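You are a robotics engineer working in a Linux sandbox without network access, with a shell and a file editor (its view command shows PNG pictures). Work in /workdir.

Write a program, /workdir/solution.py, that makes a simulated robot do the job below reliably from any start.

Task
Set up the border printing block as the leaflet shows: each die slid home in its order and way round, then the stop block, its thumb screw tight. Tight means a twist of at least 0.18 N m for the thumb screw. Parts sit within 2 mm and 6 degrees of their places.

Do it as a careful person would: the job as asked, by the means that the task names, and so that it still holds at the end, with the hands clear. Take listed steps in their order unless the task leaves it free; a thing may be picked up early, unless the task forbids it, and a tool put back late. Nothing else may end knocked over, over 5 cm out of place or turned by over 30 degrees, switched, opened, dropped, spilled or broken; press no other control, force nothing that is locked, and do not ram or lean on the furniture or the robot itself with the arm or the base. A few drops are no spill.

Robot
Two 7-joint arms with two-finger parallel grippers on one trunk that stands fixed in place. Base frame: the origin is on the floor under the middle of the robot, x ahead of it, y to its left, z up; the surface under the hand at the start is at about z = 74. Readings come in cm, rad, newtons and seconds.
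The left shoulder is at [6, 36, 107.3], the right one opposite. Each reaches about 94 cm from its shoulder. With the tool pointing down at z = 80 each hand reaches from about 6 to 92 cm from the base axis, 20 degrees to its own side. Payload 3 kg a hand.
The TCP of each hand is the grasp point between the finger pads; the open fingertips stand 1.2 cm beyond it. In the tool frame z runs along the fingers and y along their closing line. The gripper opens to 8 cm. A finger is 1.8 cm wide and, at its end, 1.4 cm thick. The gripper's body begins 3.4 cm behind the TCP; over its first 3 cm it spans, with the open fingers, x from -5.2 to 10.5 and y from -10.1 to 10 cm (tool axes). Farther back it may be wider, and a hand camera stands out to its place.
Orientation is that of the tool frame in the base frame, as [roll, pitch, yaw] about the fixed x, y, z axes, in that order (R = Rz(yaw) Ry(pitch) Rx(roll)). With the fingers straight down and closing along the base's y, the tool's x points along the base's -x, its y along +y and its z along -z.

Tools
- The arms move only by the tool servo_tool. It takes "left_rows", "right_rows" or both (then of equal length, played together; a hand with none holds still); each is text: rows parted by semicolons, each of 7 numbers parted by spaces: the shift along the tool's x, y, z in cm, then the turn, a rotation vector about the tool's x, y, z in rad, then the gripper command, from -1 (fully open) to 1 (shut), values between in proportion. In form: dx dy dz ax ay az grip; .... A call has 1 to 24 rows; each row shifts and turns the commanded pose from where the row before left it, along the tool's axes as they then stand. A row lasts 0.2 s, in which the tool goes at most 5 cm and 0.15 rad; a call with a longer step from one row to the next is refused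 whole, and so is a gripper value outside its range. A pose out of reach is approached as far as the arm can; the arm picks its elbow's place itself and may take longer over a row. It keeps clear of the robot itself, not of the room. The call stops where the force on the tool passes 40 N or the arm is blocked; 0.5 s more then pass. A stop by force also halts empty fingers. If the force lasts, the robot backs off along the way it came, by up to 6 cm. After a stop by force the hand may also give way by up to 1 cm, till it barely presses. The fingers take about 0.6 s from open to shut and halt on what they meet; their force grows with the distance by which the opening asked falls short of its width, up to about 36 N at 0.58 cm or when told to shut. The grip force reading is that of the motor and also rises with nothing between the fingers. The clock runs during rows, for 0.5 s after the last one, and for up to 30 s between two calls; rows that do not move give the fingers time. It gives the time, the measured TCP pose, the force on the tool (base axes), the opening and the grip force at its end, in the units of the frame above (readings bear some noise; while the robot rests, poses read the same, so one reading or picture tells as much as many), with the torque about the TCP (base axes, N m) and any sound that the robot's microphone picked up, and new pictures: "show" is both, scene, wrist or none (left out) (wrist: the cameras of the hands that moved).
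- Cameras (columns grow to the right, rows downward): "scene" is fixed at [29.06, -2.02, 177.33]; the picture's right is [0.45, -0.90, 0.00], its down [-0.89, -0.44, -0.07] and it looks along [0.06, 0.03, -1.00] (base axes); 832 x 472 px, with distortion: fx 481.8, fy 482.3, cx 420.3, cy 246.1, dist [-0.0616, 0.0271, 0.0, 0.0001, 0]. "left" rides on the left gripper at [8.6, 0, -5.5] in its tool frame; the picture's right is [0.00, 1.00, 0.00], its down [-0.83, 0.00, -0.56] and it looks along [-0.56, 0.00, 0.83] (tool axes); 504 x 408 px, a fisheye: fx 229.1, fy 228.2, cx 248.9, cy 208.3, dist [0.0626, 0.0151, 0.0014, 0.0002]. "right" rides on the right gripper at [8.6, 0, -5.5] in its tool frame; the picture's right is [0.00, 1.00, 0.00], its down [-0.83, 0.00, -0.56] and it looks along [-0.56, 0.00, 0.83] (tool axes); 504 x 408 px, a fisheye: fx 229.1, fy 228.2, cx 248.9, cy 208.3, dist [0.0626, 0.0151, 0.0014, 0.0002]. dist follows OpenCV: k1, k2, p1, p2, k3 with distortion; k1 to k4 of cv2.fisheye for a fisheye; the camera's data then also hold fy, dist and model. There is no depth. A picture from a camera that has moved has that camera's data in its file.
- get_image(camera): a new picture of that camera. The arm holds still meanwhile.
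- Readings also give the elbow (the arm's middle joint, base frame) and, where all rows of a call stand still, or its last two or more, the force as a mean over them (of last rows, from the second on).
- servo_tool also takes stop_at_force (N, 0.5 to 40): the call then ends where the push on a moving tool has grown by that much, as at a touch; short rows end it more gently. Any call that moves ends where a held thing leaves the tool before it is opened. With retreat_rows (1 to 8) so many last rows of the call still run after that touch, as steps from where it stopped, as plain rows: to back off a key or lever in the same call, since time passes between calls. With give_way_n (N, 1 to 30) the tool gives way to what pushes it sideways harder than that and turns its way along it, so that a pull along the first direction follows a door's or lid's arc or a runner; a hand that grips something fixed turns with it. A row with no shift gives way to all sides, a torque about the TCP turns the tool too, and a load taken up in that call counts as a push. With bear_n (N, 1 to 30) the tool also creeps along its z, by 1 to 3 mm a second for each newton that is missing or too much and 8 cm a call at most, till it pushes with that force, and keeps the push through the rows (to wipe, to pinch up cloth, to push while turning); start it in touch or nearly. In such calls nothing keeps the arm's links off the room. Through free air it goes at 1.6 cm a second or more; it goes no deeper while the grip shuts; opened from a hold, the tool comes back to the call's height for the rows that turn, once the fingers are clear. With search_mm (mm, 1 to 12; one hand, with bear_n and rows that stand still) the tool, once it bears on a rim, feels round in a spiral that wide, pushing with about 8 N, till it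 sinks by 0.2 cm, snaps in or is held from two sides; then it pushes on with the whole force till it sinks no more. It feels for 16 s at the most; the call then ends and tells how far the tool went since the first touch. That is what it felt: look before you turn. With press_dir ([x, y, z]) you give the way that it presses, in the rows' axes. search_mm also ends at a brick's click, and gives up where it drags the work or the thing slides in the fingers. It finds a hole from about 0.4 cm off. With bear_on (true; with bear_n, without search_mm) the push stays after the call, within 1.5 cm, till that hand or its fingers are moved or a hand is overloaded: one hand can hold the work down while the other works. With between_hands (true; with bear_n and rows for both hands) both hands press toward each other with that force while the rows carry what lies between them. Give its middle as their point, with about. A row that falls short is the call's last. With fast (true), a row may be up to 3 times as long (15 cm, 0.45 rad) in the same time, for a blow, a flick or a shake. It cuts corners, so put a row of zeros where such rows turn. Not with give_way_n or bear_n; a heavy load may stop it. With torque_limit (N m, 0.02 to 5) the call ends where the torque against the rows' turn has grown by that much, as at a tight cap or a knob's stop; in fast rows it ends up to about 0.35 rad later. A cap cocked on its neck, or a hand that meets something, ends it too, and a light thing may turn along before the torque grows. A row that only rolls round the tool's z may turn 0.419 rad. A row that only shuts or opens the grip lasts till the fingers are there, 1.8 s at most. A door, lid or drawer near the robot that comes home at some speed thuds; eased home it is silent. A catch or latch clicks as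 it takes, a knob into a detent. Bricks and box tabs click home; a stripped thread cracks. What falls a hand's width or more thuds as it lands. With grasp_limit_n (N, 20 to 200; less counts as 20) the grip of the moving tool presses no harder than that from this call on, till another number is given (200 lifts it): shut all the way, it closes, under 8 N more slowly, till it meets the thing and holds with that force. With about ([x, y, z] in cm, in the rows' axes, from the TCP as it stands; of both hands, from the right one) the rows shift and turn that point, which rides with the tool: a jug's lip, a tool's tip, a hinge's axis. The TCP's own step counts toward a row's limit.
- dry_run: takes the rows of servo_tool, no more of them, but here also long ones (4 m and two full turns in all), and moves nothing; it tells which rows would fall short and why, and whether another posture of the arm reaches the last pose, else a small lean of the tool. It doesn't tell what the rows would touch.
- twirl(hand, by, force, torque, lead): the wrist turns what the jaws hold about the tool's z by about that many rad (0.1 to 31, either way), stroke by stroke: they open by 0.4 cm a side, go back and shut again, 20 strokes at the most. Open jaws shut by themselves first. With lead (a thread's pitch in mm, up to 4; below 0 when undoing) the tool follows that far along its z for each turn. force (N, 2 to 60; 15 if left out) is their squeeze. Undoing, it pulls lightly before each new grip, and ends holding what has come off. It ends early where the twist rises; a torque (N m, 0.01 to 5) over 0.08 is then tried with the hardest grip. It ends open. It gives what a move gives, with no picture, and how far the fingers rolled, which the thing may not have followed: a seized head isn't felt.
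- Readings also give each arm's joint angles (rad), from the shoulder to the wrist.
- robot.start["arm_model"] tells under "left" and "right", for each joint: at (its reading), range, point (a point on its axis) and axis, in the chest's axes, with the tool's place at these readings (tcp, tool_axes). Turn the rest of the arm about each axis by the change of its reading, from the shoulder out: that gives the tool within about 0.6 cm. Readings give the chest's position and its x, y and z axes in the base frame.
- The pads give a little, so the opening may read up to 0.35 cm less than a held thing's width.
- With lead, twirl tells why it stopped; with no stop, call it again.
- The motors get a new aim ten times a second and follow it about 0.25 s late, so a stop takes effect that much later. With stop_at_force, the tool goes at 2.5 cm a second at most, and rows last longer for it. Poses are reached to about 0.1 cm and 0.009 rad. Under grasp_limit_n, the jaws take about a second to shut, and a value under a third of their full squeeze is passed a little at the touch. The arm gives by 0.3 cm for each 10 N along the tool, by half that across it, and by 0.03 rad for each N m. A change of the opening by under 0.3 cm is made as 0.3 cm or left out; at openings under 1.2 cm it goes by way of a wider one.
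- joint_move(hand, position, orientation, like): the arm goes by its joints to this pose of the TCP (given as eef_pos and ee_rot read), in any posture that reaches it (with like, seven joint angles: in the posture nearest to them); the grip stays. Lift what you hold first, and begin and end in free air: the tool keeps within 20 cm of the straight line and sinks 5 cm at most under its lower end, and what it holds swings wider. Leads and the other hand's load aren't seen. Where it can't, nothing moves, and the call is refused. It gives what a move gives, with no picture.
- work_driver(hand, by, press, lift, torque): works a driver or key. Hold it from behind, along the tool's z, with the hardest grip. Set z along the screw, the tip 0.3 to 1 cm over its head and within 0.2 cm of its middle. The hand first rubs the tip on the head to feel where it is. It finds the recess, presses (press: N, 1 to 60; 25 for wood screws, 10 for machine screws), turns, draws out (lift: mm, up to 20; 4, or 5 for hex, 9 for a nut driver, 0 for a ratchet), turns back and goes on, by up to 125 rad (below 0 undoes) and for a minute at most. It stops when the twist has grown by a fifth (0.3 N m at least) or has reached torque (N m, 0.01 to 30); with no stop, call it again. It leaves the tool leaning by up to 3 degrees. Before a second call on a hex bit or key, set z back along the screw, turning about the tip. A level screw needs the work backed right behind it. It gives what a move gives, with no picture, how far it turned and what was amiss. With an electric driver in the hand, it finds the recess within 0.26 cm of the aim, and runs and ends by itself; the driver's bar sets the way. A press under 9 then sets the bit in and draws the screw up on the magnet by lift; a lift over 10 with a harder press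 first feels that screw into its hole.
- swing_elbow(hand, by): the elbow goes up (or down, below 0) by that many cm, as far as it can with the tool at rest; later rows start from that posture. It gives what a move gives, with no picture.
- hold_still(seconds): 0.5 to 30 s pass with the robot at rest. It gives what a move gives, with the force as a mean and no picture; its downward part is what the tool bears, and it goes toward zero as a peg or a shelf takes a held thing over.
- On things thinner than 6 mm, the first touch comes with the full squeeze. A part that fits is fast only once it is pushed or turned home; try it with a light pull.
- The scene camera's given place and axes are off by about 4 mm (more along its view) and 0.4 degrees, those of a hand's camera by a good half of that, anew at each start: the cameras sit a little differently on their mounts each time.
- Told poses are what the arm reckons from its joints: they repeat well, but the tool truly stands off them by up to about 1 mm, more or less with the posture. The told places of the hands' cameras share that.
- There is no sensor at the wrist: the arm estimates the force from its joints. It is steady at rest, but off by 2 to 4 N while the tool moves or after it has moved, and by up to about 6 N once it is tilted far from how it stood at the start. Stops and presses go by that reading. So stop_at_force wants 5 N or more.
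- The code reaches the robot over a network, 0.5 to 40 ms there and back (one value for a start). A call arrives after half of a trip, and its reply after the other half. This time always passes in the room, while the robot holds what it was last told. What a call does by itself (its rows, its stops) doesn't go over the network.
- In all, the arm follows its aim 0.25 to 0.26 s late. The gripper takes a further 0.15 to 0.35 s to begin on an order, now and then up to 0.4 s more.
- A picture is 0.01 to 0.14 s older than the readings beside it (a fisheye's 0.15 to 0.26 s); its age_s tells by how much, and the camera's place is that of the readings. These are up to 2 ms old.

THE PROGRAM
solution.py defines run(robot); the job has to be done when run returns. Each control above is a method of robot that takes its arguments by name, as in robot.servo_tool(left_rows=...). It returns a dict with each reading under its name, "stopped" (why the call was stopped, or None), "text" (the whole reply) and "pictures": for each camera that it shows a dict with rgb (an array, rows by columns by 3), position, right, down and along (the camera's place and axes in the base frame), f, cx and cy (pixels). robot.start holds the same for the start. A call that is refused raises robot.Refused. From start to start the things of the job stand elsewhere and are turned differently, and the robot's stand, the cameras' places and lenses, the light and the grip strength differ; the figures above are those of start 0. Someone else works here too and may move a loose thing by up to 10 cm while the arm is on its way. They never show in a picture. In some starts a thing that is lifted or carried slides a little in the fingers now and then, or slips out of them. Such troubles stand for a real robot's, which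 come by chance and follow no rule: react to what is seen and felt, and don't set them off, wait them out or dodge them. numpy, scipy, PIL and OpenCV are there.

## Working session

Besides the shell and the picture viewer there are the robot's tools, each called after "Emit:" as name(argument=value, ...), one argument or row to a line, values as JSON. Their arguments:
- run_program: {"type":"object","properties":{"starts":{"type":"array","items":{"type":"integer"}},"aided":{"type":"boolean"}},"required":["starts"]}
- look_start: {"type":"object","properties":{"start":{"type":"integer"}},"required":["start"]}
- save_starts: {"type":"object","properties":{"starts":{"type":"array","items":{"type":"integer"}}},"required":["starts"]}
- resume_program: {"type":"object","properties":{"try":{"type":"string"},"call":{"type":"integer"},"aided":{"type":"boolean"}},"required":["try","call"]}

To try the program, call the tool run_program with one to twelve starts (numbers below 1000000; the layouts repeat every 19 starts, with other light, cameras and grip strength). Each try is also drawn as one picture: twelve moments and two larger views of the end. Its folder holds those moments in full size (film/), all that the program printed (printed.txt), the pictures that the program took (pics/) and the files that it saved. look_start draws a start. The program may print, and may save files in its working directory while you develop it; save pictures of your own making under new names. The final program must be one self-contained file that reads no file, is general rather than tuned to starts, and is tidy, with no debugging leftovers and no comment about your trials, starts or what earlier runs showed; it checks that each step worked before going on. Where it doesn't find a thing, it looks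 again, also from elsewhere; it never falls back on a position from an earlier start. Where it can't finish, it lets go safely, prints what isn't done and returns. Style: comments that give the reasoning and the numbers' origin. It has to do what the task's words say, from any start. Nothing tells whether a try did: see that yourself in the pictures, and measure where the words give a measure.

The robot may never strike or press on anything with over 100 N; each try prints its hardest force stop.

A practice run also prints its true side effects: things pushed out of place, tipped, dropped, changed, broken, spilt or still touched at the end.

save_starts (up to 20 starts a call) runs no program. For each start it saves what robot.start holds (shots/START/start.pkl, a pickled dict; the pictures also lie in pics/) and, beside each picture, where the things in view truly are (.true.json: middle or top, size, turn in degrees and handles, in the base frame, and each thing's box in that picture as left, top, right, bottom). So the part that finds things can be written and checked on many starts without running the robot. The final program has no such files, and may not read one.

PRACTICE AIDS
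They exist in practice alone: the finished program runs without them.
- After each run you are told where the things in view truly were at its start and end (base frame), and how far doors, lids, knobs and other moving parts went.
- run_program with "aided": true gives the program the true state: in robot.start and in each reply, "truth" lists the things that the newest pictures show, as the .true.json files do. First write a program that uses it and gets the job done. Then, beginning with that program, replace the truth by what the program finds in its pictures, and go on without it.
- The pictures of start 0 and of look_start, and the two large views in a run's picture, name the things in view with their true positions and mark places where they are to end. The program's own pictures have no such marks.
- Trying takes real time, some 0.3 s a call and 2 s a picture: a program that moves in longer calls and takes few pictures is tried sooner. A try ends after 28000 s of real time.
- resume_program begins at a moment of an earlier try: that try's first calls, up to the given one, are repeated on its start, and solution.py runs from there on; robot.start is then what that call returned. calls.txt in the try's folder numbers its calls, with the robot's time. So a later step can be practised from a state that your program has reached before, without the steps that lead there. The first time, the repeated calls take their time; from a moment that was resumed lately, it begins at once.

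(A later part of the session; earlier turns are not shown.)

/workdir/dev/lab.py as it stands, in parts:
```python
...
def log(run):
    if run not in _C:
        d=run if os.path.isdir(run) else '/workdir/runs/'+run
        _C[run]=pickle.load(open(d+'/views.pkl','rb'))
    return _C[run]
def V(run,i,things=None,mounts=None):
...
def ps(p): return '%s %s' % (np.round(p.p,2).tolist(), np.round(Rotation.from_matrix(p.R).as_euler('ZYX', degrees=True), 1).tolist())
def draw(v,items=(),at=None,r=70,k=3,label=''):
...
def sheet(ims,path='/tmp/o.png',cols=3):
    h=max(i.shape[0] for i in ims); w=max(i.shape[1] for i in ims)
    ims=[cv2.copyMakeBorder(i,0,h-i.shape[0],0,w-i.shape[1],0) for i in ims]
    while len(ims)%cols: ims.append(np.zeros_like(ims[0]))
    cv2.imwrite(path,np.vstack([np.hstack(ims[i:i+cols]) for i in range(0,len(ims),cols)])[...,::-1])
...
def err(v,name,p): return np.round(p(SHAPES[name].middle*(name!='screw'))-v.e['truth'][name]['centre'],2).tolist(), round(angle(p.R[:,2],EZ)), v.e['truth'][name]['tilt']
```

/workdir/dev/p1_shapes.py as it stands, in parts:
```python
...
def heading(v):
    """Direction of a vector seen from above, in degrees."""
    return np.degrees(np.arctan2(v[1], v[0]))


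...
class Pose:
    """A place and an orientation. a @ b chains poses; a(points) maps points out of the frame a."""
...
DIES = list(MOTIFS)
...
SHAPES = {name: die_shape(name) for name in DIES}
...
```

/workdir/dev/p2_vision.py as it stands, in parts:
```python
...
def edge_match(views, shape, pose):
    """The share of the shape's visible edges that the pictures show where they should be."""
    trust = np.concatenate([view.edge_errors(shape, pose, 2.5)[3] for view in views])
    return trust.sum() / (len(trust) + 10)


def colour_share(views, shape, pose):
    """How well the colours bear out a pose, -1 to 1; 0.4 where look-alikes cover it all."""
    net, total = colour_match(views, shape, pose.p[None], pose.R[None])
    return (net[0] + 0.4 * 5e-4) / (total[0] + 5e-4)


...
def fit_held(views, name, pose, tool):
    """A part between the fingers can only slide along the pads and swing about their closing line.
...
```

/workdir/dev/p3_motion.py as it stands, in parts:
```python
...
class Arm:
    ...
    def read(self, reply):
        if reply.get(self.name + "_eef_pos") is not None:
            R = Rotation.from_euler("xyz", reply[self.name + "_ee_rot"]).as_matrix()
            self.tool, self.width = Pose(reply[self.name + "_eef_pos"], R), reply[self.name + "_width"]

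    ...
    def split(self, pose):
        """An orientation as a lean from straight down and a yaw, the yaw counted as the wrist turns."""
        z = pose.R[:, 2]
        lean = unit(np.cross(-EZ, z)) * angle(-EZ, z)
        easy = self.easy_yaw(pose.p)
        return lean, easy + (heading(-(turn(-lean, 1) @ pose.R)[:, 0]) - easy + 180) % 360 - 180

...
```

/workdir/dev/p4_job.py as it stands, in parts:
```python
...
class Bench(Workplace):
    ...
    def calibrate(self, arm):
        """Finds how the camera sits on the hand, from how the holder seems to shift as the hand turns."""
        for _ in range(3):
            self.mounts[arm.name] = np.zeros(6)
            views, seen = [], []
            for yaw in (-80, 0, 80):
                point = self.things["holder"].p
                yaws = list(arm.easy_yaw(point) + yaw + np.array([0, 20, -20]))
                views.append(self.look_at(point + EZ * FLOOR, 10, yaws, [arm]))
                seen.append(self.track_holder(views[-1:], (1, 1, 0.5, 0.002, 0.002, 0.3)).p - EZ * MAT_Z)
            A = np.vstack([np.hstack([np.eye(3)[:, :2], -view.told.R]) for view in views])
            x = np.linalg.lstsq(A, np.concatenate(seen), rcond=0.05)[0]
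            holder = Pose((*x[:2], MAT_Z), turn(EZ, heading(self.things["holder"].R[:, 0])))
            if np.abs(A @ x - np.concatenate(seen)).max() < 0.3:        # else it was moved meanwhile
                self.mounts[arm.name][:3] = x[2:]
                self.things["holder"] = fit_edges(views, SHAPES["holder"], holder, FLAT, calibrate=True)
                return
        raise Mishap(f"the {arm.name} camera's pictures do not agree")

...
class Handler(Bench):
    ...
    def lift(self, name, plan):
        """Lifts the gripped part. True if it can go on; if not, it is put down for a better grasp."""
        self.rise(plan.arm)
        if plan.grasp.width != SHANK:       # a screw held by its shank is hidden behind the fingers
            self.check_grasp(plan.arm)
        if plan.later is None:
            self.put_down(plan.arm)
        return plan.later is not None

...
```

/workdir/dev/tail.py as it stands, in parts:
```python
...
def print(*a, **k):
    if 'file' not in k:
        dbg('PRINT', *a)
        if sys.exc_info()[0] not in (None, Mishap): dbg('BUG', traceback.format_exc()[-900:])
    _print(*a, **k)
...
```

```bash
cd /workdir; cat > /tmp/a.py <<'E'
exec(open('/workdir/dev/lab.py').read())
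for run,ids in (('014_start3',range(20,25)),('014_start21',list(range(20,24))+[26,27,28]),('014_start44',list(range(20,24))+[26,27,28]),('014_start5',range(17,25)),('014_start39',range(17,25))):
    L=log(run); print(run)
    for i in ids:
        e=L[i]
        if not e['holds']: continue
        p,R,w=e['tools'][e['hand']=='right']
        t=e['truth'][e['holds']]; h=e['truth']['holder']
        print('  ',i,e['hand'],np.round(p,2),np.round(np.degrees(R[2,:2]),2),np.round(heading(R[:,0]),1),t['centre'],t['foot_top_z'],t['yaw'],t['tilt'],'|',h['centre'],h['foot_top_z'],h['yaw'],h['tilt'])
E
python /tmp/a.py | cut -c1-200
```

```text
014_start3
   20 right [ 49.42 -12.28  78.94] [ 0.   -0.21] -90.1 [49.5, -12.2, 77.7] [76.2, 79.1] -90.0 0 | [49.5, -4.0, 76.0] [74.8, 77.2] -90.0 0
   21 right [49.36 -8.96 78.93] [ 0.   -0.21] -90.1 [49.4, -8.9, 77.6] [76.2, 79.1] -90.0 0 | [49.4, -4.0, 76.0] [74.8, 77.2] -90.0 0
   22 right [49.25 -4.9  78.94] [ 0.   -0.21] -90.1 [49.3, -4.8, 77.6] [76.2, 79.1] -90.0 0 | [49.4, -4.0, 76.0] [74.8, 77.2] -90.0 0
   23 right [49.34 -0.89 78.99] [ 0.   -0.21] -90.1 [49.4, -0.8, 77.7] [76.3, 79.2] -90.0 0 | [49.4, -4.0, 76.0] [74.8, 77.2] -90.0 0
   24 right [49.25  3.18 79.03] [ 0.   -0.21] -90.1 [49.3, 3.3, 77.7] [76.3, 79.2] -90.0 0 | [49.3, -2.6, 76.0] [74.8, 77.2] -90.0 0
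014_start21
   20 left [64.46 -2.27 78.89] [0.11 0.09] 90.0 [64.5, -2.2, 77.7] [76.2, 79.1] -90.0 0 | [64.5, 6.0, 76.0] [74.8, 77.2] -90.0 0
   21 left [64.4   1.03 78.93] [0.11 0.09] 90.0 [64.4, 1.1, 77.7] [76.2, 79.1] -90.0 0 | [64.5, 6.0, 76.0] [74.8, 77.2] -90.0 0
   22 left [64.47  5.05 78.99] [0.11 0.09] 89.5 [64.5, 5.2, 77.8] [76.3, 79.2] -90.0 0 | [64.4, 6.7, 76.0] [74.8, 77.2] -90.0 0
   23 left [64.49  9.04 78.99] [0.11 0.09] 89.5 [64.5, 9.1, 77.7] [76.3, 79.2] -90.0 0 | [64.4, 9.2, 76.0] [74.8, 77.2] -90.0 0
   26 left [64.35  8.99 78.92] [0.   0.02] 89.6 [64.4, 9.1, 77.7] [76.2, 79.2] -90.0 1 | [64.4, 9.2, 76.0] [74.8, 77.2] -90.0 0
   27 left [64.41 13.02 78.98] [0.   0.02] 89.6 [64.4, 13.2, 77.7] [76.3, 79.2] -90.0 1 | [64.5, 9.6, 76.0] [74.8, 77.2] -90.0 0
   28 left [64.44 17.05 79.02] [0.11 0.03] 90.1 [64.5, 17.2, 77.8] [76.3, 79.3] -90.0 1 | [64.6, 13.3, 76.0] [74.8, 77.3] -88.0 1
014_start44
   20 right [59.46 -6.71 78.94] [-0.11 -0.03] -90.2 [59.5, -6.7, 77.7] [76.2, 79.1] -90.0 0 | [59.5, 1.0, 76.0] [74.8, 77.2] -90.0 0
   21 right [59.45 -3.37 78.99] [-0.11 -0.03] -90.2 [59.5, -3.3, 77.7] [76.3, 79.2] -90.0 0 | [59.5, 1.0, 76.0] [74.8, 77.2] -90.0 0
   22 right [59.38  0.71 78.99] [-0.11 -0.03] -90.2 [59.4, 0.7, 77.7] [76.3, 79.2] -90.0 0 | [59.4, 1.5, 76.0] [74.8, 77.2] -90.0 0
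   23 right [59.47  4.69 79.02] [-0.11 -0.03] -90.2 [59.5, 4.7, 77.8] [76.3, 79.2] -90.0 0 | [59.5, 5.3, 76.0] [74.8, 77.2] -91.0 0
   26 left [59.55  4.79 78.73] [ 0.   -0.21] 89.6 [59.5, 4.7, 77.7] [76.2, 79.1] -91.0 1 | [59.5, 5.3, 76.0] [74.8, 77.2] -91.0 0
   27 left [59.68  8.78 78.71] [-0.   -0.21] 89.6 [59.6, 8.7, 77.7] [76.2, 79.1] -91.0 0 | [59.6, 5.3, 76.0] [74.8, 77.2] -91.0 0
   28 left [59.76 12.78 78.71] [ 0.   -0.32] 89.2 [59.7, 12.7, 77.6] [76.2, 79.1] -91.0 0 | [59.6, 5.3, 76.0] [74.8, 77.2] -91.0 0
014_start5
   17 right [ 36.09 -23.49  83.36] [-0.23  0.03] -46.2 [36.1, -23.5, 82.4] [81.0, 83.9] -46.0 0 | [49.5, 6.0, 76.0] [74.8, 77.2] -90.0 0
   18 right [49.43 -2.14 82.67] [-0.11  0.09] -90.0 [49.4, -2.1, 81.8] [80.3, 83.2] -90.0 0 | [49.5, 6.0, 76.0] [74.8, 77.2] -90.0 0
   19 right [49.5  -2.27 79.86] [-1.37  0.21] -90.0 [49.5, -2.3, 78.9] [77.5, 80.4] -90.0 1 | [49.5, 6.0, 76.0] [74.8, 77.2] -90.0 0
   20 right [49.47 -2.16 78.6 ] [-0.29  0.09] -90.0 [49.5, -2.2, 77.7] [76.2, 79.1] -90.0 0 | [49.5, 6.0, 76.0] [74.8, 77.2] -90.0 0
   21 right [49.52  1.26 78.58] [-0.29  0.09] -90.0 [49.5, 1.2, 77.6] [76.2, 79.1] -90.0 0 | [49.5, 6.0, 76.0] [74.8, 77.2] -90.0 0
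   22 right [49.53  5.29 78.57] [-0.29  0.09] -90.0 [49.5, 5.3, 77.6] [76.2, 79.1] -90.0 0 | [49.5, 6.0, 76.0] [74.8, 77.2] -90.0 0
   23 right [49.52  9.27 78.58] [-0.17  0.09] -90.0 [49.5, 9.2, 77.6] [76.2, 79.1] -90.0 0 | [49.5, 6.0, 76.0] [74.8, 77.2] -90.0 0
   24 right [49.48 13.38 78.56] [-0.29  0.09] -90.0 [49.5, 13.3, 77.6] [76.2, 79.1] -90.0 0 | [49.5, 6.0, 76.0] [74.8, 77.2] -90.0 0
014_start39
   19 left [ 57.96 -14.07  83.65] [0.06 0.21] -130.8 [57.9, -14.2, 82.4] [81.0, 83.9] 49.0 0 | [59.5, 11.0, 76.0] [74.8, 77.2] -90.0 0
   20 left [59.3   2.78 83.21] [-0.57  0.49] 89.8 [59.3, 2.9, 82.0] [80.5, 83.4] -90.0 1 | [59.5, 11.0, 76.0] [74.8, 77.2] -90.0 0
   21 left [59.43  2.84 80.47] [-0.29  0.32] 89.5 [59.4, 2.9, 79.2] [77.8, 80.7] -91.0 0 | [59.5, 11.0, 76.0] [74.8, 77.2] -90.0 0
   22 left [59.49  2.87 78.9 ] [ 0.   -0.02] 90.0 [59.5, 2.8, 77.7] [76.2, 79.1] -90.0 0 | [59.5, 11.0, 76.0] [74.8, 77.2] -90.0 0
   23 left [59.58  6.23 78.91] [ 0.   -0.02] 90.0 [59.6, 6.2, 77.7] [76.2, 79.1] -90.0 0 | [59.5, 11.0, 76.0] [74.8, 77.2] -90.0 0
   24 left [59.5  10.19 78.98] [ 0.   -0.03] 90.5 [59.5, 10.2, 77.7] [76.3, 79.2] -90.0 0 | [59.5, 11.1, 76.0] [74.8, 77.2] -90.0 0
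```

```bash
cd /workdir; cat > /tmp/a.py <<'E'
exec(open('/workdir/dev/lab.py').read())
import glob
rows=[]
for d in sorted(glob.glob('/workdir/runs/01[14]_*')):
    L=log(d); first=None; prev=None
    for i,e in enumerate(L):
        n=e['holds']
        if n in DIES and e['truth'][n]['centre'][2]<77.9 and abs(e['truth'][n]['centre'][0]-e['truth']['holder']['centre'][0])<1:
            z=e['tools'][e['hand']=='right'][0][2]; h=e['truth']['holder']['centre'][1]; y=e['truth'][n]['centre'][1]
            if prev is None or prev[0]!=i-1 or y-prev[2]<2: z0=z
            else: rows.append((z-z0,h-prev[1],n))
            prev=(i,h,y)
rows.sort()
for lo in np.arange(-0.15,0.15,0.03):
    r=[x[1] for x in rows if lo<=x[0]<lo+0.03]
    if r: print('%.2f n=%d'%(lo,len(r)),'mean %.2f max %.1f'%(np.mean(r),max(r)))
E
python /tmp/a.py; cd runs; grep -A7 "grip stop" 014_start21/dev.txt | head -24| sed 's/check_grasp/cg/; s/track_holder/th/' | cut -c1-165;  grep -B3 "no free way\|screw sits" 014_start21/dev.txt | sed 's/check_grasp/cg/; s/track_holder/th/' | cut -c1-165
```

```text
-0.09 n=1 mean 0.00 max 0.0
-0.06 n=14 mean 0.00 max 0.0
-0.03 n=39 mean 0.01 max 0.1
0.00 n=30 mean 0.01 max 0.1
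0.03 n=12 mean 0.07 max 0.5
0.06 n=13 mean 0.48 max 3.8
0.09 n=4 mean 2.08 max 3.7
0.12 n=1 mean 5.20 max 5.2
[372 674] grip stop 3.71 (0.0s)
[374 678] PRINT Trouble: the stop sits badly in the fingers
[380 693] put_down  (0.3s)
[380 693] recover  (0.3s)
[381 693] plan stop left direct True cost 0.0 open 6.2 tool [49.51, 0.5, 76.29] [96.3, 0.2, 179.8] (0.0s)
[385 696] track v85 True stop [49.54, 0.24, 75.51] [-83.9, -0.0, -0.0] ERR [-0.06, -0.06, 0.03] yaw -84.0 tilt 0 0.73 (0.7s)
[386 696] plan stop left direct True cost 0.0 open 6.2 tool [49.54, 0.24, 76.51] [96.1, 0.0, -180.0] (0.0s)
[389 700] track v86 True stop [49.5, 0.25, 75.52] [-84.0, -0.0, -0.0] ERR [-0.1, -0.05, 0.04] yaw -84.0 tilt 0 0.55 (1.2s)
--
[393 709] grip stop 3.74 (0.0s)
[395 712] cg v87 [0.11, -0.0, 0.67] [179.8, 0.8, 180.0] m 0.55 e 0.35 stop ERR [-0.07, 0.0, 0.06] yaw -83.0 tilt 0 (0.5s)
[398 716] cg v88 [0.06, 0.0, 0.69] [179.9, 1.2, 180.0] m 0.48 e 0.31 stop ERR [0.05, -0.11, 0.03] yaw -88.0 tilt 1 (0.7s)
[398 716] th v88 holder [64.23, 13.75, 74.8] [-88.4, -0.0, -0.0] ERR [0.03, -0.02, -0.01] yaw -88.0 tilt 0 c 0.50 e 0.32 (0.3s)
[400 718] cg v89 [0.1, 0.01, 0.66] [179.9, 1.2, 179.9] m 0.43 e 0.33 stop ERR [-0.04, 0.02, 0.1] yaw -88.0 tilt 1 (0.6s)
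[400 718] th v89 holder [64.24, 13.75, 74.81] [-88.5, -0.0, -0.0] ERR [0.04, -0.03, -0.0] yaw -88.0 tilt 0 c 0.68 e 0.31 (0.3s)
[400 718] PRINT Trouble: the stop has slid too far in the fingers
[405 731] STOPPED servo_tool stopped in row 12 (left hand): the force on the tool changed by as much as was asked; the  [[1.6, 0.1, 1.4], 3.74, [-0.3, -0.8, 0.1], 8.
--
[435 797] grip stop 3.71 (0.0s)
[437 801] cg v100 [-0.02, -0.0, 0.94] [-179.9, 0.4, 180.0] m 0.57 e 0.33 stop ERR [-0.04, -0.06, 0.08] yaw -83.0 tilt 0 (0.7s)
[440 804] cg v101 [-0.01, 0.0, 0.94] [-180.0, 0.9, 180.0] m 0.50 e 0.32 stop ERR [-0.03, -0.04, 0.07] yaw -88.0 tilt 1 (0.7s)
[440 804] th v101 holder [64.22, 13.79, 74.8] [-88.5, -0.0, 0.0] ERR [0.02, 0.02, -0.01] yaw -88.0 tilt 0 c 0.46 e 0.37 (0.4s)
[442 808] cg v102 [0.01, -0.0, 0.92] [180.0, 0.9, 179.9] m 0.45 e 0.36 stop ERR [-0.06, -0.02, 0.07] yaw -88.0 tilt 1 (0.8s)
[442 808] th v102 holder [64.23, 13.78, 74.8] [-88.4, -0.0, -0.0] ERR [0.02, 0.0, -0.01] yaw -88.0 tilt 0 c 0.55 e 0.34 (0.4s)
[498 878] dry right hand would fall short: row 2 (row 2: joint 1 at its end (1 is at the shoulder); short by 0.5 cm and 0.017 rad; another posture of the arm reaches
[499 878] dry right hand would fall short: row 3 (row 3: joint 1 at its end (1 is at the shoulder); short by 1.7 cm and 0.0 rad; another posture of the arm reaches t
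[500 878] dry right hand would fall short: row 2, 3 (row 2: joint 1 at its end (1 is at the shoulder); short by 1.2 cm and 0.087 rad; another posture of the arm reac
[500 878] PRINT Trouble: the right hand has no free way
--
[522 911] track v111 True screw [47.52, 1.19, 76.08] [-13.6, 90.0, 175.6] ERR [-0.08, -0.11, -0.02] yaw 81.0 tilt 90 0.89 (0.9s)
[523 911] plan screw left direct True cost 0.0 open 2.9 tool [48.41, 1.05, 76.33] [-9.2, -0.0, 180.0] (0.0s)
[526 919] grip screw 0.43 (0.0s)
[536 936] PRINT Trouble: the screw sits badly in the fingers
--
[659 1200] dry right hand would fall short: row 2 (row 2: joint 1, 2 at its end (1 is at the shoulder); short by 1.3 cm and 0.017 rad; another posture of the arm rea
[660 1200] dry right hand would fall short: row 3 (row 3: joint 1 at its end (1 is at the shoulder); short by 2.0 cm and 0.0 rad; another posture of the arm reaches 
[661 1200] dry right hand would fall short: row 1, 2, 3 (row 1: joint 1 at its end (1 is at the shoulder); short by 5.5 cm and 0.0 rad; another posture of the arm re
[661 1200] PRINT Trouble: the right hand has no free way
--
[677 1203] dry right hand would fall short: row 2 (row 2: joint 1, 2 at its end (1 is at the shoulder); short by 1.3 cm and 0.017 rad; another posture of the arm rea
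[678 1203] dry right hand would fall short: row 3 (row 3: joint 1 at its end (1 is at the shoulder); short by 2.0 cm and 0.0 rad; another posture of the arm reaches 
[679 1203] dry right hand would fall short: row 1, 2, 3 (row 1: joint 1 at its end (1 is at the shoulder); short by 5.5 cm and 0.0 rad; another posture of the arm re
[679 1203] PRINT Trouble: the right hand has no free way
```

```bash
cd /workdir/runs; for r in 3 5 39 44; do echo == $r; grep "twirl\|inspect screw\|inspect stop\|check_all\|insert_screw" 014_start$r/dev.txt | cut -c1-250 | sed 's/the twist at the wrist rose to the//' | awk '!/STOPPED/' ; done | cut -c1-230 | head -70
```

```text
== 3
[341 583] inspect stop [-0.03, 0.0, -0.04] 0.3 (1.1s)
[384 658] insert_screw screw [49.12, -8.47, 77.77] [87.9, 0.1, 0.4] ERR [-0.08, -0.07, 0.07] yaw 103.0 tilt 0 (3.0s)
[398 739] twirl 12.497 [49.08, -8.39, 79.39]
[399 782] twirl 12.497 [49.06, -8.42, 79.21]
[400 834] twirl 12.497 [49.05, -8.42, 79.01]
[401 895] twirl 12.497 [48.97, -8.43, 79.02]
[402 934] twirl 4.922 [48.93, -8.41, 79.04]
[403 994] twirl 11.013 [48.88, -8.46, 79.06]
[404 1058] twirl 10.978 [48.98, -8.43, 79.03]
[414 1074] inspect screw [0.06, -0.06, 0.08] 1.0 (1.1s)
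[428 1162] twirl 11.345 [48.88, -8.37, 79.08]
[429 1223] twirl 12.497 [48.8, -8.37, 79.11]
[430 1268] twirl 5.69 [48.8, -8.43, 79.11]
[431 1333] twirl 8.43 [48.88, -8.45, 79.38]
[432 1391] twirl 9.547 [48.92, -8.47, 79.44]
[433 1422] twirl 3.351 [48.95, -8.38, 79.52]
[443 1437] inspect screw [0.08, -0.03, 0.22] 0.7 (0.8s)
[472 1551] twirl 12.497 [48.82, -8.41, 79.0]
[473 1609] twirl 12.497 [48.83, -8.34, 79.06]
[474 1669] twirl 11.188 [48.78, -8.36, 79.01]
[475 1705] twirl 3.246 [48.83, -8.37, 79.01]
[476 1774] twirl 7.365 [48.75, -8.27, 79.14]
[477 1830] twirl 12.497 [48.76, -8.33, 79.15]
[478 1893] twirl 8.988 [48.79, -8.34, 79.06]
[488 1908] inspect screw [0.07, 0.02, 0.05] 0.6 (0.6s)
[501 1999] twirl 12.497 [48.9, -8.35, 79.06]
[502 2059] twirl 12.497 [48.91, -8.34, 79.04]
[503 2110] twirl 7.069 [48.91, -8.29, 79.04]
[504 2124] twirl 0.401 [48.92, -8.28, 79.02]
[514 2140] inspect screw [0.06, -0.01, 0.11] 0.6 (0.8s)
[518 2143] check_all lotus [-0.08, 0.02, 0.01] 0.4 fish [-0.15, 0.02, 0.0] 0.4 elephant [-0.04, -0.02, 0.0] 0.2 leaf [-0.0, -0.03, 0.0] 0.1 sun [0.06, -0.03, 0.0] 0.3 stop [0.04, -0.01, -0.02] 0.4 screw [0.02, 0.03, 0.02] 0.2 (4.2
== 5
[299 532] inspect stop [-0.05, -0.02, -0.03] 0.0 (0.9s)
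[340 602] insert_screw screw [49.39, -2.93, 77.64] [90.2, 0.4, -0.4] ERR [-0.01, -0.03, -0.06] yaw 83.0 tilt 0 (2.3s)
[354 677] twirl 12.497 [49.32, -2.91, 79.49]
[355 728] twirl 12.497 [49.3, -2.95, 79.39]
[356 779] twirl 12.497 [49.33, -2.89, 79.14]
[357 852] twirl 9.687 [49.22, -2.95, 79.03]
[358 864] twirl 0.192 [49.23, -2.99, 79.02]
[368 879] inspect screw [0.0, -0.0, -0.13] 0.1 (1.1s)
[372 883] check_all lotus [-0.06, -0.04, 0.0] 0.4 fish [-0.02, -0.02, 0.01] 0.1 elephant [-0.03, -0.02, -0.0] 0.2 leaf [0.01, -0.0, 0.0] 0.2 sun [0.08, -0.01, -0.0] 0.4 stop [0.0, -0.03, -0.05] 0.5 screw [0.05, -0.0, -0.38] 0.4 (4
[376 889] check_all lotus [-0.06, -0.04, 0.0] 0.4 fish [-0.01, -0.02, 0.01] 0.4 elephant [-0.03, -0.02, -0.0] 0.2 leaf [0.02, -0.0, 0.0] 0.0 sun [0.08, -0.01, -0.0] 0.4 stop [0.03, -0.02, -0.03] 0.5 screw [0.05, -0.0, -0.36] 0.4 (
== 39
[358 622] inspect stop [0.15, -0.03, -0.04] 0.1 (0.9s)
[399 692] insert_screw screw [58.98, 4.28, 77.68] [88.9, 0.1, -0.0] ERR [-0.02, -0.02, -0.02] yaw 77.0 tilt 0 (2.8s)
[413 758] twirl 12.497 [58.78, 4.28, 79.51]
[414 809] twirl 12.497 [58.77, 4.3, 79.28]
[415 860] twirl 12.497 [58.83, 4.32, 79.16]
[416 924] twirl 11.03 [58.78, 4.29, 79.2]
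[417 991] twirl 7.906 [58.68, 4.38, 79.38]
[427 1007] inspect screw [0.04, 0.02, 0.02] 1.1 (1.2s)
[434 1019] check_all lotus [0.02, 0.04, -0.0] 0.2 fish [0.01, -0.01, 0.0] 0.0 elephant [-0.22, 0.02, -0.0] 1.0 leaf [0.1, 0.01, 0.0] 0.5 sun [0.07, -0.02, -0.0] 1.2 stop [-0.01, -0.04, -0.04] 1.7 screw [0.01, -0.02, 0.02] 0.1 (5.5
[438 1026] check_all lotus [0.04, 0.03, 0.01] 0.4 fish [0.01, -0.01, 0.01] 0.0 elephant [-0.12, 0.02, 0.01] 1.0 leaf [0.1, 0.02, -0.0] 0.7 sun [0.05, -0.02, -0.0] 1.3 stop [0.05, -0.05, -0.04] 178.3 screw [0.01, -0.02, 0.03] 0.6 (
== 44
[402 720] inspect stop [0.02, 0.0, -0.02] 0.1 (0.7s)
[458 813] insert_screw screw [59.11, -0.26, 77.82] [88.5, -0.1, 0.4] ERR [0.01, 0.04, 0.12] yaw 101.0 tilt 0 (3.2s)
[472 880] twirl 12.497 [58.92, -0.19, 79.68]
[473 933] twirl 12.497 [58.86, -0.22, 79.62]
[474 984] twirl 12.497 [58.81, -0.27, 79.65]
[475 1048] twirl 9.791 [58.79, -0.36, 79.72]
[476 1060] twirl 0.035 [58.76, -0.3, 79.71]
[486 1076] inspect screw [0.05, -0.01, 0.08] 1.2 (0.7s)
[490 1078] check_all lotus [-0.03, -0.03, 0.0] 0.1 fish [-0.03, -0.02, 0.0] 0.1 elephant [0.03, -0.03, 0.01] 0.7 leaf [0.02, -0.02, 0.0] 0.3 sun [0.06, -0.01, 0.0] 0.4 stop [0.04, -0.01, -0.04] 1.0 screw [0.05, 0.01, -0.21] 0.2 (4
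[494 1085] check_all lotus [-0.04, -0.02, 0.0] 0.1 fish [-0.04, -0.02, 0.0] 0.1 elephant [-0.01, -0.03, 0.0] 0.4 leaf [0.02, -0.01, -0.0] 0.3 sun [0.05, -0.01, 0.0] 0.1 stop [0.05, 0.0, -0.03] 0.7 screw [0.06, 0.01, -0.24] 0.5 (3.
```

```bash
cd /workdir/runs; grep -m1 -B14 "no hand gets" 014_start42/dev.txt | cut -c1-200; grep " dry " 014_start42/dev.txt | head -3 | cut -c1-250;  grep -c " dry " 014_start42/dev.txt
```

```text
[364 658] dry left hand would fall short: row 5 (row 5: joint 1, 2 at its end (1 is at the shoulder); short by 1.2 cm and 0.07 rad; another posture of the arm reaches the las
[368 669] plan sun right direct True cost 0.9 open 5.2 tool [61.74, 10.22, 77.33] [178.9, 0.0, -180.0] (0.1s)
[372 675] track v68 True sun [61.76, 10.21, 74.78] [179.0, 0.1, 0.0] ERR [-0.04, 0.01, -0.06] yaw 179.0 tilt 0 1.03 (2.7s)
[377 687] plan sun left direct True cost 0.5 open 5.2 tool [61.76, 10.21, 77.33] [179.0, 0.1, -180.0] (0.1s)
[381 692] track v69 True sun [61.69, 10.25, 74.8] [179.0, 0.0, 0.0] ERR [-0.11, 0.05, -0.05] yaw 179.0 tilt 0 1.12 (1.0s)
[382 692] dry left hand would fall short: row 5 (row 5: joint 1, 2 at its end (1 is at the shoulder); short by 1.2 cm and 0.07 rad; another posture of the arm reaches the las
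[383 692] dry left hand would fall short: row 6 (row 6: joint 1, 2 at its end (1 is at the shoulder); short by 1.2 cm and 0.07 rad; another posture of the arm reaches the las
[386 698] plan sun right direct True cost 0.9 open 5.2 tool [61.69, 10.25, 77.35] [179.0, 0.0, -180.0] (0.1s)
[390 705] track v70 True sun [61.73, 10.21, 74.79] [-0.8, -0.0, -0.0] ERR [-0.07, 0.01, -0.05] yaw 179.0 tilt 0 1.10 (1.9s)
[395 716] plan sun left direct True cost 0.5 open 5.2 tool [61.73, 10.21, 77.34] [179.2, 0.0, -180.0] (0.1s)
[398 721] track v71 True sun [61.73, 10.21, 74.79] [-0.9, -0.0, 0.0] ERR [-0.08, 0.01, -0.06] yaw 179.0 tilt 0 1.21 (1.9s)
[399 721] dry left hand would fall short: row 5 (row 5: joint 1, 2 at its end (1 is at the shoulder); short by 1.2 cm and 0.07 rad; another posture of the arm reaches the las
[403 731] plan sun right direct True cost 0.9 open 5.2 tool [61.72, 10.21, 77.34] [179.1, 0.0, 180.0] (0.1s)
[407 738] track v72 True sun [61.74, 10.2, 74.79] [179.1, 0.1, -0.0] ERR [-0.06, 0.0, -0.06] yaw 179.0 tilt 0 1.08 (3.9s)
[407 738] PRINT Trouble: no hand gets at the sun
[105 207] dry left hand would fall short: row 5 (row 5: joint 1, 2 at its end (1 is at the shoulder); short by 1.7 cm and 0.07 rad; another posture of the arm reaches the las
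[110 211] dry left hand would fall short: row 5 (row 5: joint 1, 2 at its end (1 is at the shoulder); short by 1.7 cm and 0.07 rad; another posture of the arm reaches the las
[243 440] dry left hand would fall short: row 5 (row 5: joint 1, 2 at its end (1 is at the shoulder); short by 1.2 cm and 0.07 rad; another posture of the arm reaches the las
132
```

```bash
cd /workdir; grep -c SOUND runs/014*/dev.txt; grep -h SOUND runs/014*/dev.txt | cut -c1-150 | sort -k4 | awk '{$1="";$2="";print}' | sort | uniq -c | sort -rn | head; cat > solution.py <<'E'
import numpy as np
def run(robot):
    def go(rows, **k):
        return robot.servo_tool(right_rows="; ".join(rows), **k)
    def row(a, g, dz=0): return "0 0 %g 0 0 %g %g" % (dz, a, g)
    O = 0.0
    r = robot.start; print(r["right_eef_pos"], r["right_ee_rot"], r["right_torque"], r["right_joint angles"])
    for g, dz in ((O, 0), (1, 0), (1, 0), (O, 0), (1, 0.1), (1, 0)):
        go([row(-0.2, O)] * 2 + [row(0, O, dz)] + [row(0, O)] * 2)
        r = go([row(0, g)] + [row(0, g)] * 2)
        out = [r["right_torque"][2]]
        for i in range(8):
            r = go([row(0.05, g)] + [row(0, g)] * 1)
            out.append(r["right_torque"][2])
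        w, gf = r["right_width"], r["right_grip_force"]
        r = go([row(0, O)] * 3)
        print(g, out, "open", r["right_torque"][2], w, gf, r["right_eef_pos"])
    for tq in (0.3, 0.25):
        r = robot.twirl(hand="right", by=4, force=35, torque=tq, lead=1.0)
        print([l for l in r["text"].split("\n") if not any(w in l for w in ("left_", "right_", "chest"))])
E
```

```text
runs/014_start21/dev.txt:0
runs/014_start3/dev.txt:0
runs/014_start39/dev.txt:0
runs/014_start42/dev.txt:0
runs/014_start44/dev.txt:0
runs/014_start5/dev.txt:0
```

Emit:
resume_program(
  try="014_start3",
  call=402,
)

```text
start 3: the program ran to its end; ended at 1043 s after 68 calls; force stops 0; side effects: bb holder is still touched; picture: runs/015_start3/film.png
truly, at the start (base frame, cm): lotus die middle [38.2, -35.6, 76.2], turned -104.0 degrees; fish die middle [29.3, 9.9, 76.1], turned -82.0 degrees; elephant die middle [44.2, -25.6, 76.2], turned 155.0 degrees; leaf die middle [38.1, 9.4, 76.2], turned -120.0 degrees; sun die middle [57.4, -3.3, 76.2], turned 117.0 degrees; stop block middle [56.7, -31.5, 75.5], turned -156.0 degrees; thumb screw middle [59.4, 5.1, 76.1], turned 83.0 degrees; die holder middle [49.5, -4.0, 76.0], turned -90.0 degrees; grey project board middle [46.5, -4.0, 74.4], turned -90.0 degrees; screw rest middle [39.5, 24.0, 75.7], turned -90.0 degrees; printing block leaflet middle [78.2, -5.2, 87.3], turned -84.0 degrees
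truly, at the end (base frame, cm): lotus die middle [49.8, 10.3, 77.6], turned -92.0 degrees; fish die middle [49.7, 7.1, 77.6], turned -92.0 degrees; elephant die middle [49.6, 3.9, 77.6], turned -92.0 degrees; leaf die middle [49.4, 0.7, 77.6], turned -92.0 degrees; sun die middle [49.3, -2.5, 77.6], turned 88.0 degrees; stop block middle [49.1, -7.0, 76.9], turned -92.0 degrees; thumb screw middle [49.1, -8.5, 77.1], turned 76.0 degrees; grey project board middle [46.6, -4.0, 74.4], turned -90.0 degrees; die holder middle [49.5, 1.3, 76.0], turned -92.0 degrees; screw rest middle [39.6, 24.0, 75.7], turned -90.0 degrees; printing block leaflet middle [78.2, -5.2, 87.3], turned -84.0 degrees
[48.93, -8.41, 79.04] [-3.141, 0.01, 3.094] [-0.05, 0.37, -0.24] [0.534, 0.429, 0.031, 2.347, -0.056, 0.356, 0.663]
0.0 [-0.3, -0.06, -0.08, -0.3, 0.04, -0.38, -0.41, -0.15, -0.11] open -0.11 3.96 0.0 [48.94, -8.37, 79.03]
1 [-0.21, 0.09, -0.04, -0.08, -0.02, -0.22, -0.17, -0.17, 0.06] open -0.06 2.46 45.3 [48.93, -8.42, 79.04]
1 [-0.27, 0.1, 0.3, -0.21, -0.13, -0.26, -0.29, -0.01, -0.03] open -0.04 2.46 45.1 [48.93, -8.41, 79.04]
0.0 [-0.37, -0.16, -0.23, -0.2, -0.21, -0.39, -0.22, -0.17, -0.36] open -0.36 3.96 0.0 [48.94, -8.39, 79.07]
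1 [-0.02, 0.29, 0.16, -0.3, 0.06, -0.27, -0.39, -0.15, 0.1] open -0.11 2.46 45.4 [48.89, -8.42, 78.97]
1 [-0.24, 0.07, 0.03, 0.23, -0.09, 0.14, -0.24, 0.14, -0.19] open -0.35 2.46 44.8 [48.88, -8.42, 78.98]
['clock: 1016.9', 'fingers rolled: 0.035', 'strokes: 2', 'stopped: the twist at the wrist rose to the torque asked for']
['clock: 1043.3', 'fingers rolled: 1.117', 'strokes: 3', 'stopped: the twist at the wrist rose to the torque asked for']
```

```bash
cd /workdir; grep "track v.* screw" runs/014_start3/dev.txt | tail -9 | sed 's/.*\(\[[0-9]* [0-9]*\]\) track/\1/' | awk '{print $1,$2,$(NF-5),$(NF-4),$(NF-3),$(NF-2)}' | tr '\n' ';'; echo; grep "STOPPED twirl" runs/014*/dev.txt | cut -c1-130; head -c 600 runs/015_start3/calls.txt; ls runs/015_start3 runs/014_start3; grep -n twirl runs/014_start3/calls.txt | head -8 | cut -c1-250
```

```text
[394 675] yaw 102.0 tilt 0;[414 1074] yaw 76.0 tilt 0;[424 1094] yaw 76.0 tilt 0;[443 1437] yaw 73.0 tilt 0;[468 1482] yaw 73.0 tilt 0;[488 1908] yaw 70.0 tilt 0;[498 1925] yaw 70.0 tilt 0;[514 2140] yaw 70.0 tilt 0;[518 2143] yaw 70.0 tilt 0;
runs/014_start21/dev.txt:[631 1183] STOPPED twirl the wrist has no room to roll [[-0.3, -1.0, -1.0], 5.58, [0.2, -0.7, 0.1], 2.5]
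runs/014_start21/dev.txt:[716 1598] STOPPED twirl the twist at the wrist rose to the torque asked for [[0.3, 0.8, 0.0], 5.58, [1.6
runs/014_start21/dev.txt:[717 1640] STOPPED twirl it turns too hard, or the strokes slip, at about 0.26 N m [[0.8, 1.2, -1.3], 5.6
runs/014_start21/dev.txt:[746 1986] STOPPED twirl the twist at the wrist rose to the torque asked for [[1.7, -0.5, -0.1], 5.58, [2
runs/014_start21/dev.txt:[748 2080] STOPPED twirl the twist at the wrist rose to the torque asked for [[-0.1, 1.7, -1.0], 5.58, [2
runs/014_start21/dev.txt:[774 2274] STOPPED twirl the twist at the wrist rose to the torque asked for [[0.3, 1.7, 0.2], 5.58, [2.4
runs/014_start21/dev.txt:[775 2301] STOPPED twirl the twist at the wrist rose to the torque asked for [[0.6, 1.5, -0.4], 5.58, [3.
runs/014_start3/dev.txt:[402 934] STOPPED twirl the twist at the wrist rose to the torque asked for [[0.3, -0.3, -3.1], 5.59, [2.8
runs/014_start3/dev.txt:[404 1058] STOPPED twirl the twist at the wrist rose to the torque asked for [[-0.5, -1.1, -0.8], 5.59, [1
runs/014_start3/dev.txt:[430 1268] STOPPED twirl the twist at the wrist rose to the torque asked for [[0.3, -1.6, 0.1], 5.59, [3.0
runs/014_start3/dev.txt:[432 1391] STOPPED twirl the twist at the wrist rose to the torque asked for [[-1.7, 0.0, -1.8], 5.59, [0.
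runs/014_start3/dev.txt:[433 1422] STOPPED twirl the twist at the wrist rose to the torque asked for [[-1.5, 1.0, -0.3], 5.59, [2.
runs/014_start3/dev.txt:[475 1705] STOPPED twirl the twist at the wrist rose to the torque asked for [[1.4, 1.2, -2.2], 5.59, [2.4
runs/014_start3/dev.txt:[478 1893] STOPPED twirl the twist at the wrist rose to the torque asked for [[-1.5, -0.4, 1.0], 5.59, [1.
runs/014_start3/dev.txt:[503 2110] STOPPED twirl the twist at the wrist rose to the torque asked for [[0.8, -1.6, -2.1], 5.59, [3.
runs/014_start3/dev.txt:[504 2124] STOPPED twirl the twist at the wrist rose to the torque asked for [[-0.3, 0.2, -1.5], 5.59, [1.
runs/014_start39/dev.txt:[416 924] STOPPED twirl the twist at the wrist rose to the torque asked for [[-3.0, -2.5, 1.2], 5.6, [0.4
runs/014_start39/dev.txt:[417 991] STOPPED twirl the twist at the wrist rose to the torque asked for [[-2.8, 1.4, 1.0], 5.6, [0.8,
runs/014_start44/dev.txt:[475 1048] STOPPED twirl the twist at the wrist rose to the torque asked for [[0.1, 0.6, 0.0], 5.6, [0.2,
runs/014_start44/dev.txt:[476 1060] STOPPED twirl the twist at the wrist rose to the torque asked for [[-0.2, 1.3, 0.0], 5.6, [0.2
runs/014_start5/dev.txt:[357 852] STOPPED twirl the twist at the wrist rose to the torque asked for [[0.1, 0.9, -0.5], 5.58, [-2.3
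runs/014_start5/dev.txt:[358 864] STOPPED twirl the twist at the wrist rose to the torque asked for [[0.8, 1.4, -0.2], 5.58, [-2.9
1 3.2 s servo_tool
2 3.2 s get_image
3 3.3 s get_image
4 6.0 s servo_tool
5 6.1 s get_image
6 6.1 s get_image
7 8.9 s servo_tool
8 8.9 s get_image
9 8.9 s get_image
10 11.7 s servo_tool
11 11.7 s get_image
12 11.7 s get_image
13 15.7 s servo_tool
14 33.0 s dry_run
15 33.0 s dry_run
16 38.1 s servo_tool
17 38.1 s get_image
18 38.7 s dry_run
19 38.7 s dry_run
20 42.6 s servo_tool
21 42.6 s get_image
22 43.4 s dry_run
23 43.4 s dry_run
24 47.4 s servo_tool
25 47.4 s get_image
26 48.1 s dry_run
27 53.4 s servo_tool
28 53.4 s dry_run
29 53.4 s dry_run
30 58.1 s servo_tool
31 58.2 s get_image
32 58.runs/014_start3:
calls.txt
dev.txt
film
film.png
pics
printed.txt
solution.py
views.pkl

runs/015_start3:
calls.txt
film
film.png
printed.txt
solution.py
398:398 738.8 s twirl
399:399 781.7 s twirl
400:400 833.9 s twirl
401:401 894.7 s twirl
402:402 934.1 s twirl
403:403 993.8 s twirl
404:404 1058.5 s twirl
428:428 1162.0 s twirl
```

```bash
cd /workdir; cat > solution.py <<'E'
import numpy as np
def run(robot):
    def go(rows, **k):
        return robot.servo_tool(right_rows="; ".join(rows), **k)
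    def row(a, g, dz=0): return "0 0 %g 0 0 %g %g" % (dz, a, g)
    O = 0.0
    go([row(0, O, -0.3)] + [row(0, O)] * 2)
    r = go([row(0, 1)] * 3)
    out = []
    for i in range(11):
        r = go([row(0, 1, 0.13)] + [row(0, 1)])
        out.append((r["right_eef_pos"][2], r["right_ft_force"][2]))
        if r["stopped"] or out[-1][0] < 78.9: break
    print(out, r["right_grip_force"])
    r = robot.hold_still(seconds=3); print(r["right_eef_pos"][2], r["right_ft_force"][2])
    # turning while loaded: the pads slide, so the push that is left shows the sliding friction's share
    r = go([row(0, O)] * 3)
E
```

```text
(no output)
```

Emit:
resume_program(
  try="014_start3",
  call=402,
)

```text
start 3: the program ran to its end; ended at 953 s after 15 calls; force stops 0; side effects: bb holder is still touched; picture: runs/016_start3/film.png
truly, at the start (base frame, cm): lotus die middle [38.2, -35.6, 76.2], turned -104.0 degrees; fish die middle [29.3, 9.9, 76.1], turned -82.0 degrees; elephant die middle [44.2, -25.6, 76.2], turned 155.0 degrees; leaf die middle [38.1, 9.4, 76.2], turned -120.0 degrees; sun die middle [57.4, -3.3, 76.2], turned 117.0 degrees; stop block middle [56.7, -31.5, 75.5], turned -156.0 degrees; thumb screw middle [59.4, 5.1, 76.1], turned 83.0 degrees; die holder middle [49.5, -4.0, 76.0], turned -90.0 degrees; grey project board middle [46.5, -4.0, 74.4], turned -90.0 degrees; screw rest middle [39.5, 24.0, 75.7], turned -90.0 degrees; printing block leaflet middle [78.2, -5.2, 87.3], turned -84.0 degrees
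truly, at the end (base frame, cm): lotus die middle [49.8, 10.3, 77.6], turned -92.0 degrees; fish die middle [49.7, 7.1, 77.6], turned -92.0 degrees; elephant die middle [49.6, 3.9, 77.6], turned -92.0 degrees; leaf die middle [49.5, 0.7, 77.6], turned -92.0 degrees; sun die middle [49.3, -2.5, 77.6], turned 88.0 degrees; stop block middle [49.1, -7.0, 76.9], turned -92.0 degrees; thumb screw middle [49.1, -8.5, 77.1], turned 79.0 degrees; grey project board middle [46.6, -4.0, 74.4], turned -90.0 degrees; die holder middle [49.5, 1.3, 76.0], turned -92.0 degrees; screw rest middle [39.6, 24.0, 75.7], turned -90.0 degrees; printing block leaflet middle [78.2, -5.2, 87.3], turned -84.0 degrees
[(79.32, 2.3), (79.32, 3.4), (79.32, 8.5), (79.31, 12.1), (79.31, 13.2), (79.31, 16.1), (79.3, 20.2), (79.3, 22.7), (79.29, 25.8), (79.29, 28.7), (79.28, 31.9)] 44.5
79.28 32.7
```

```bash
cd /workdir; grep -B8 "wrist has no room" runs/014_start21/dev.txt | cut -c1-170; cat > /tmp/a.py <<'E'
exec(open('/workdir/dev/lab.py').read())
L=log('014_start21'); ims=[]
for i,e in enumerate(L):
    if e['call'] in (374,) or 529<e['call']<=536:
        v=V('014_start21',i); n='stop' if e['call']==374 else 'screw'
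        p,R,w=e['tools'][0]; print(i,e['call'],e['by'],e['hand'],e['truth'][n], ps(v.things[n]))
        if n=='stop':
            p,R,w=e['tools'][e['hand']=='right']
            s,f=fit_held([v],n,v.things[n],Pose(p,R)); print(s,colour_share([v],SHAPES[n],f),edge_match([v],SHAPES[n],f),err(v,n,f))
        ims.append(draw(v,[(n,v.things[n])],at=v.things[n].p,r=100,k=2,label=str(i)))
sheet(ims)
E
python /tmp/a.py | cut -c1-260
```

```text
[609 1076] check_grasp v132 [-0.29, 0.0, 2.32] [179.8, -1.1, -178.2] m 0.82 e 0.24 screw ERR [0.13, 0.04, -0.12] yaw -164.0 tilt 1 (0.8s)
[609 1076] track_holder v132 holder [64.35, 13.69, 74.81] [-88.2, -0.0, 0.0] ERR [0.15, -0.08, -0.0] yaw -88.0 tilt 0 c 0.41 e 0.34 (0.4s)
[616 1094] insert_screw screw [64.72, 3.96, 77.67] [92.0, -0.2, -0.3] ERR [0.12, -0.04, -0.03] yaw -163.0 tilt 0 (8.9s)
[621 1101] track_holder v133 holder [64.2, 13.74, 74.81] [-88.3, -0.1, -0.0] ERR [-0.0, -0.04, -0.0] yaw -88.0 tilt 0 c 0.82 e 0.34 (0.8s)
[624 1109] hold_holder  (0.9s)
[626 1111] track_holder v134 holder [64.36, 13.65, 74.82] [-88.0, 0.0, 0.0] ERR [0.16, -0.13, 0.01] yaw -88.0 tilt 0 c 0.54 e 0.34 (0.6s)
[626 1111] track v134 True screw [64.7, 3.89, 77.7] [-88.0, 1.2, -0.0] ERR [0.1, -0.11, -0.0] yaw -163.0 tilt 0 0.90 (0.8s)
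[630 1181] twirl 5.777 [64.52, 3.77, 79.93]
[631 1183] STOPPED twirl the wrist has no room to roll [[-0.3, -1.0, -1.0], 5.58, [0.2, -0.7, 0.1], 2.5]
84 374 check_grasp<g left {'name': 'stop block', 'centre': [46.2, -8.6, 82.5], 'size': [5.8, 3.8, 1.5], 'yaw': 8.0, 'tilt': 0, 'foot_top_z': [81.8, 83.3]} [45.85, -8.63, 82.27] [7.6, -0.1, -0.0]
0.16176459553472103 0.1071456659963572 0.1450640618593953 ([-0.37, -0.03, -0.69], 22, 0)
112 533 hand_over<g right {'name': 'thumb screw', 'centre': [54.1, 4.2, 81.7], 'size': [2.6, 2.6, 3.2], 'yaw': -170.0, 'tilt': 45, 'foot_top_z': [79.4, 83.9]} [54.05, 4.08, 81.8] [-89.6, 45.3, 0.7]
113 536 hand_over<g right {'name': 'thumb screw', 'centre': [54.1, 4.2, 81.7], 'size': [2.6, 2.6, 3.2], 'yaw': -170.0, 'tilt': 45, 'foot_top_z': [79.4, 83.9]} [54.05, 4.07, 81.8] [-89.6, 45.3, 0.7]
```

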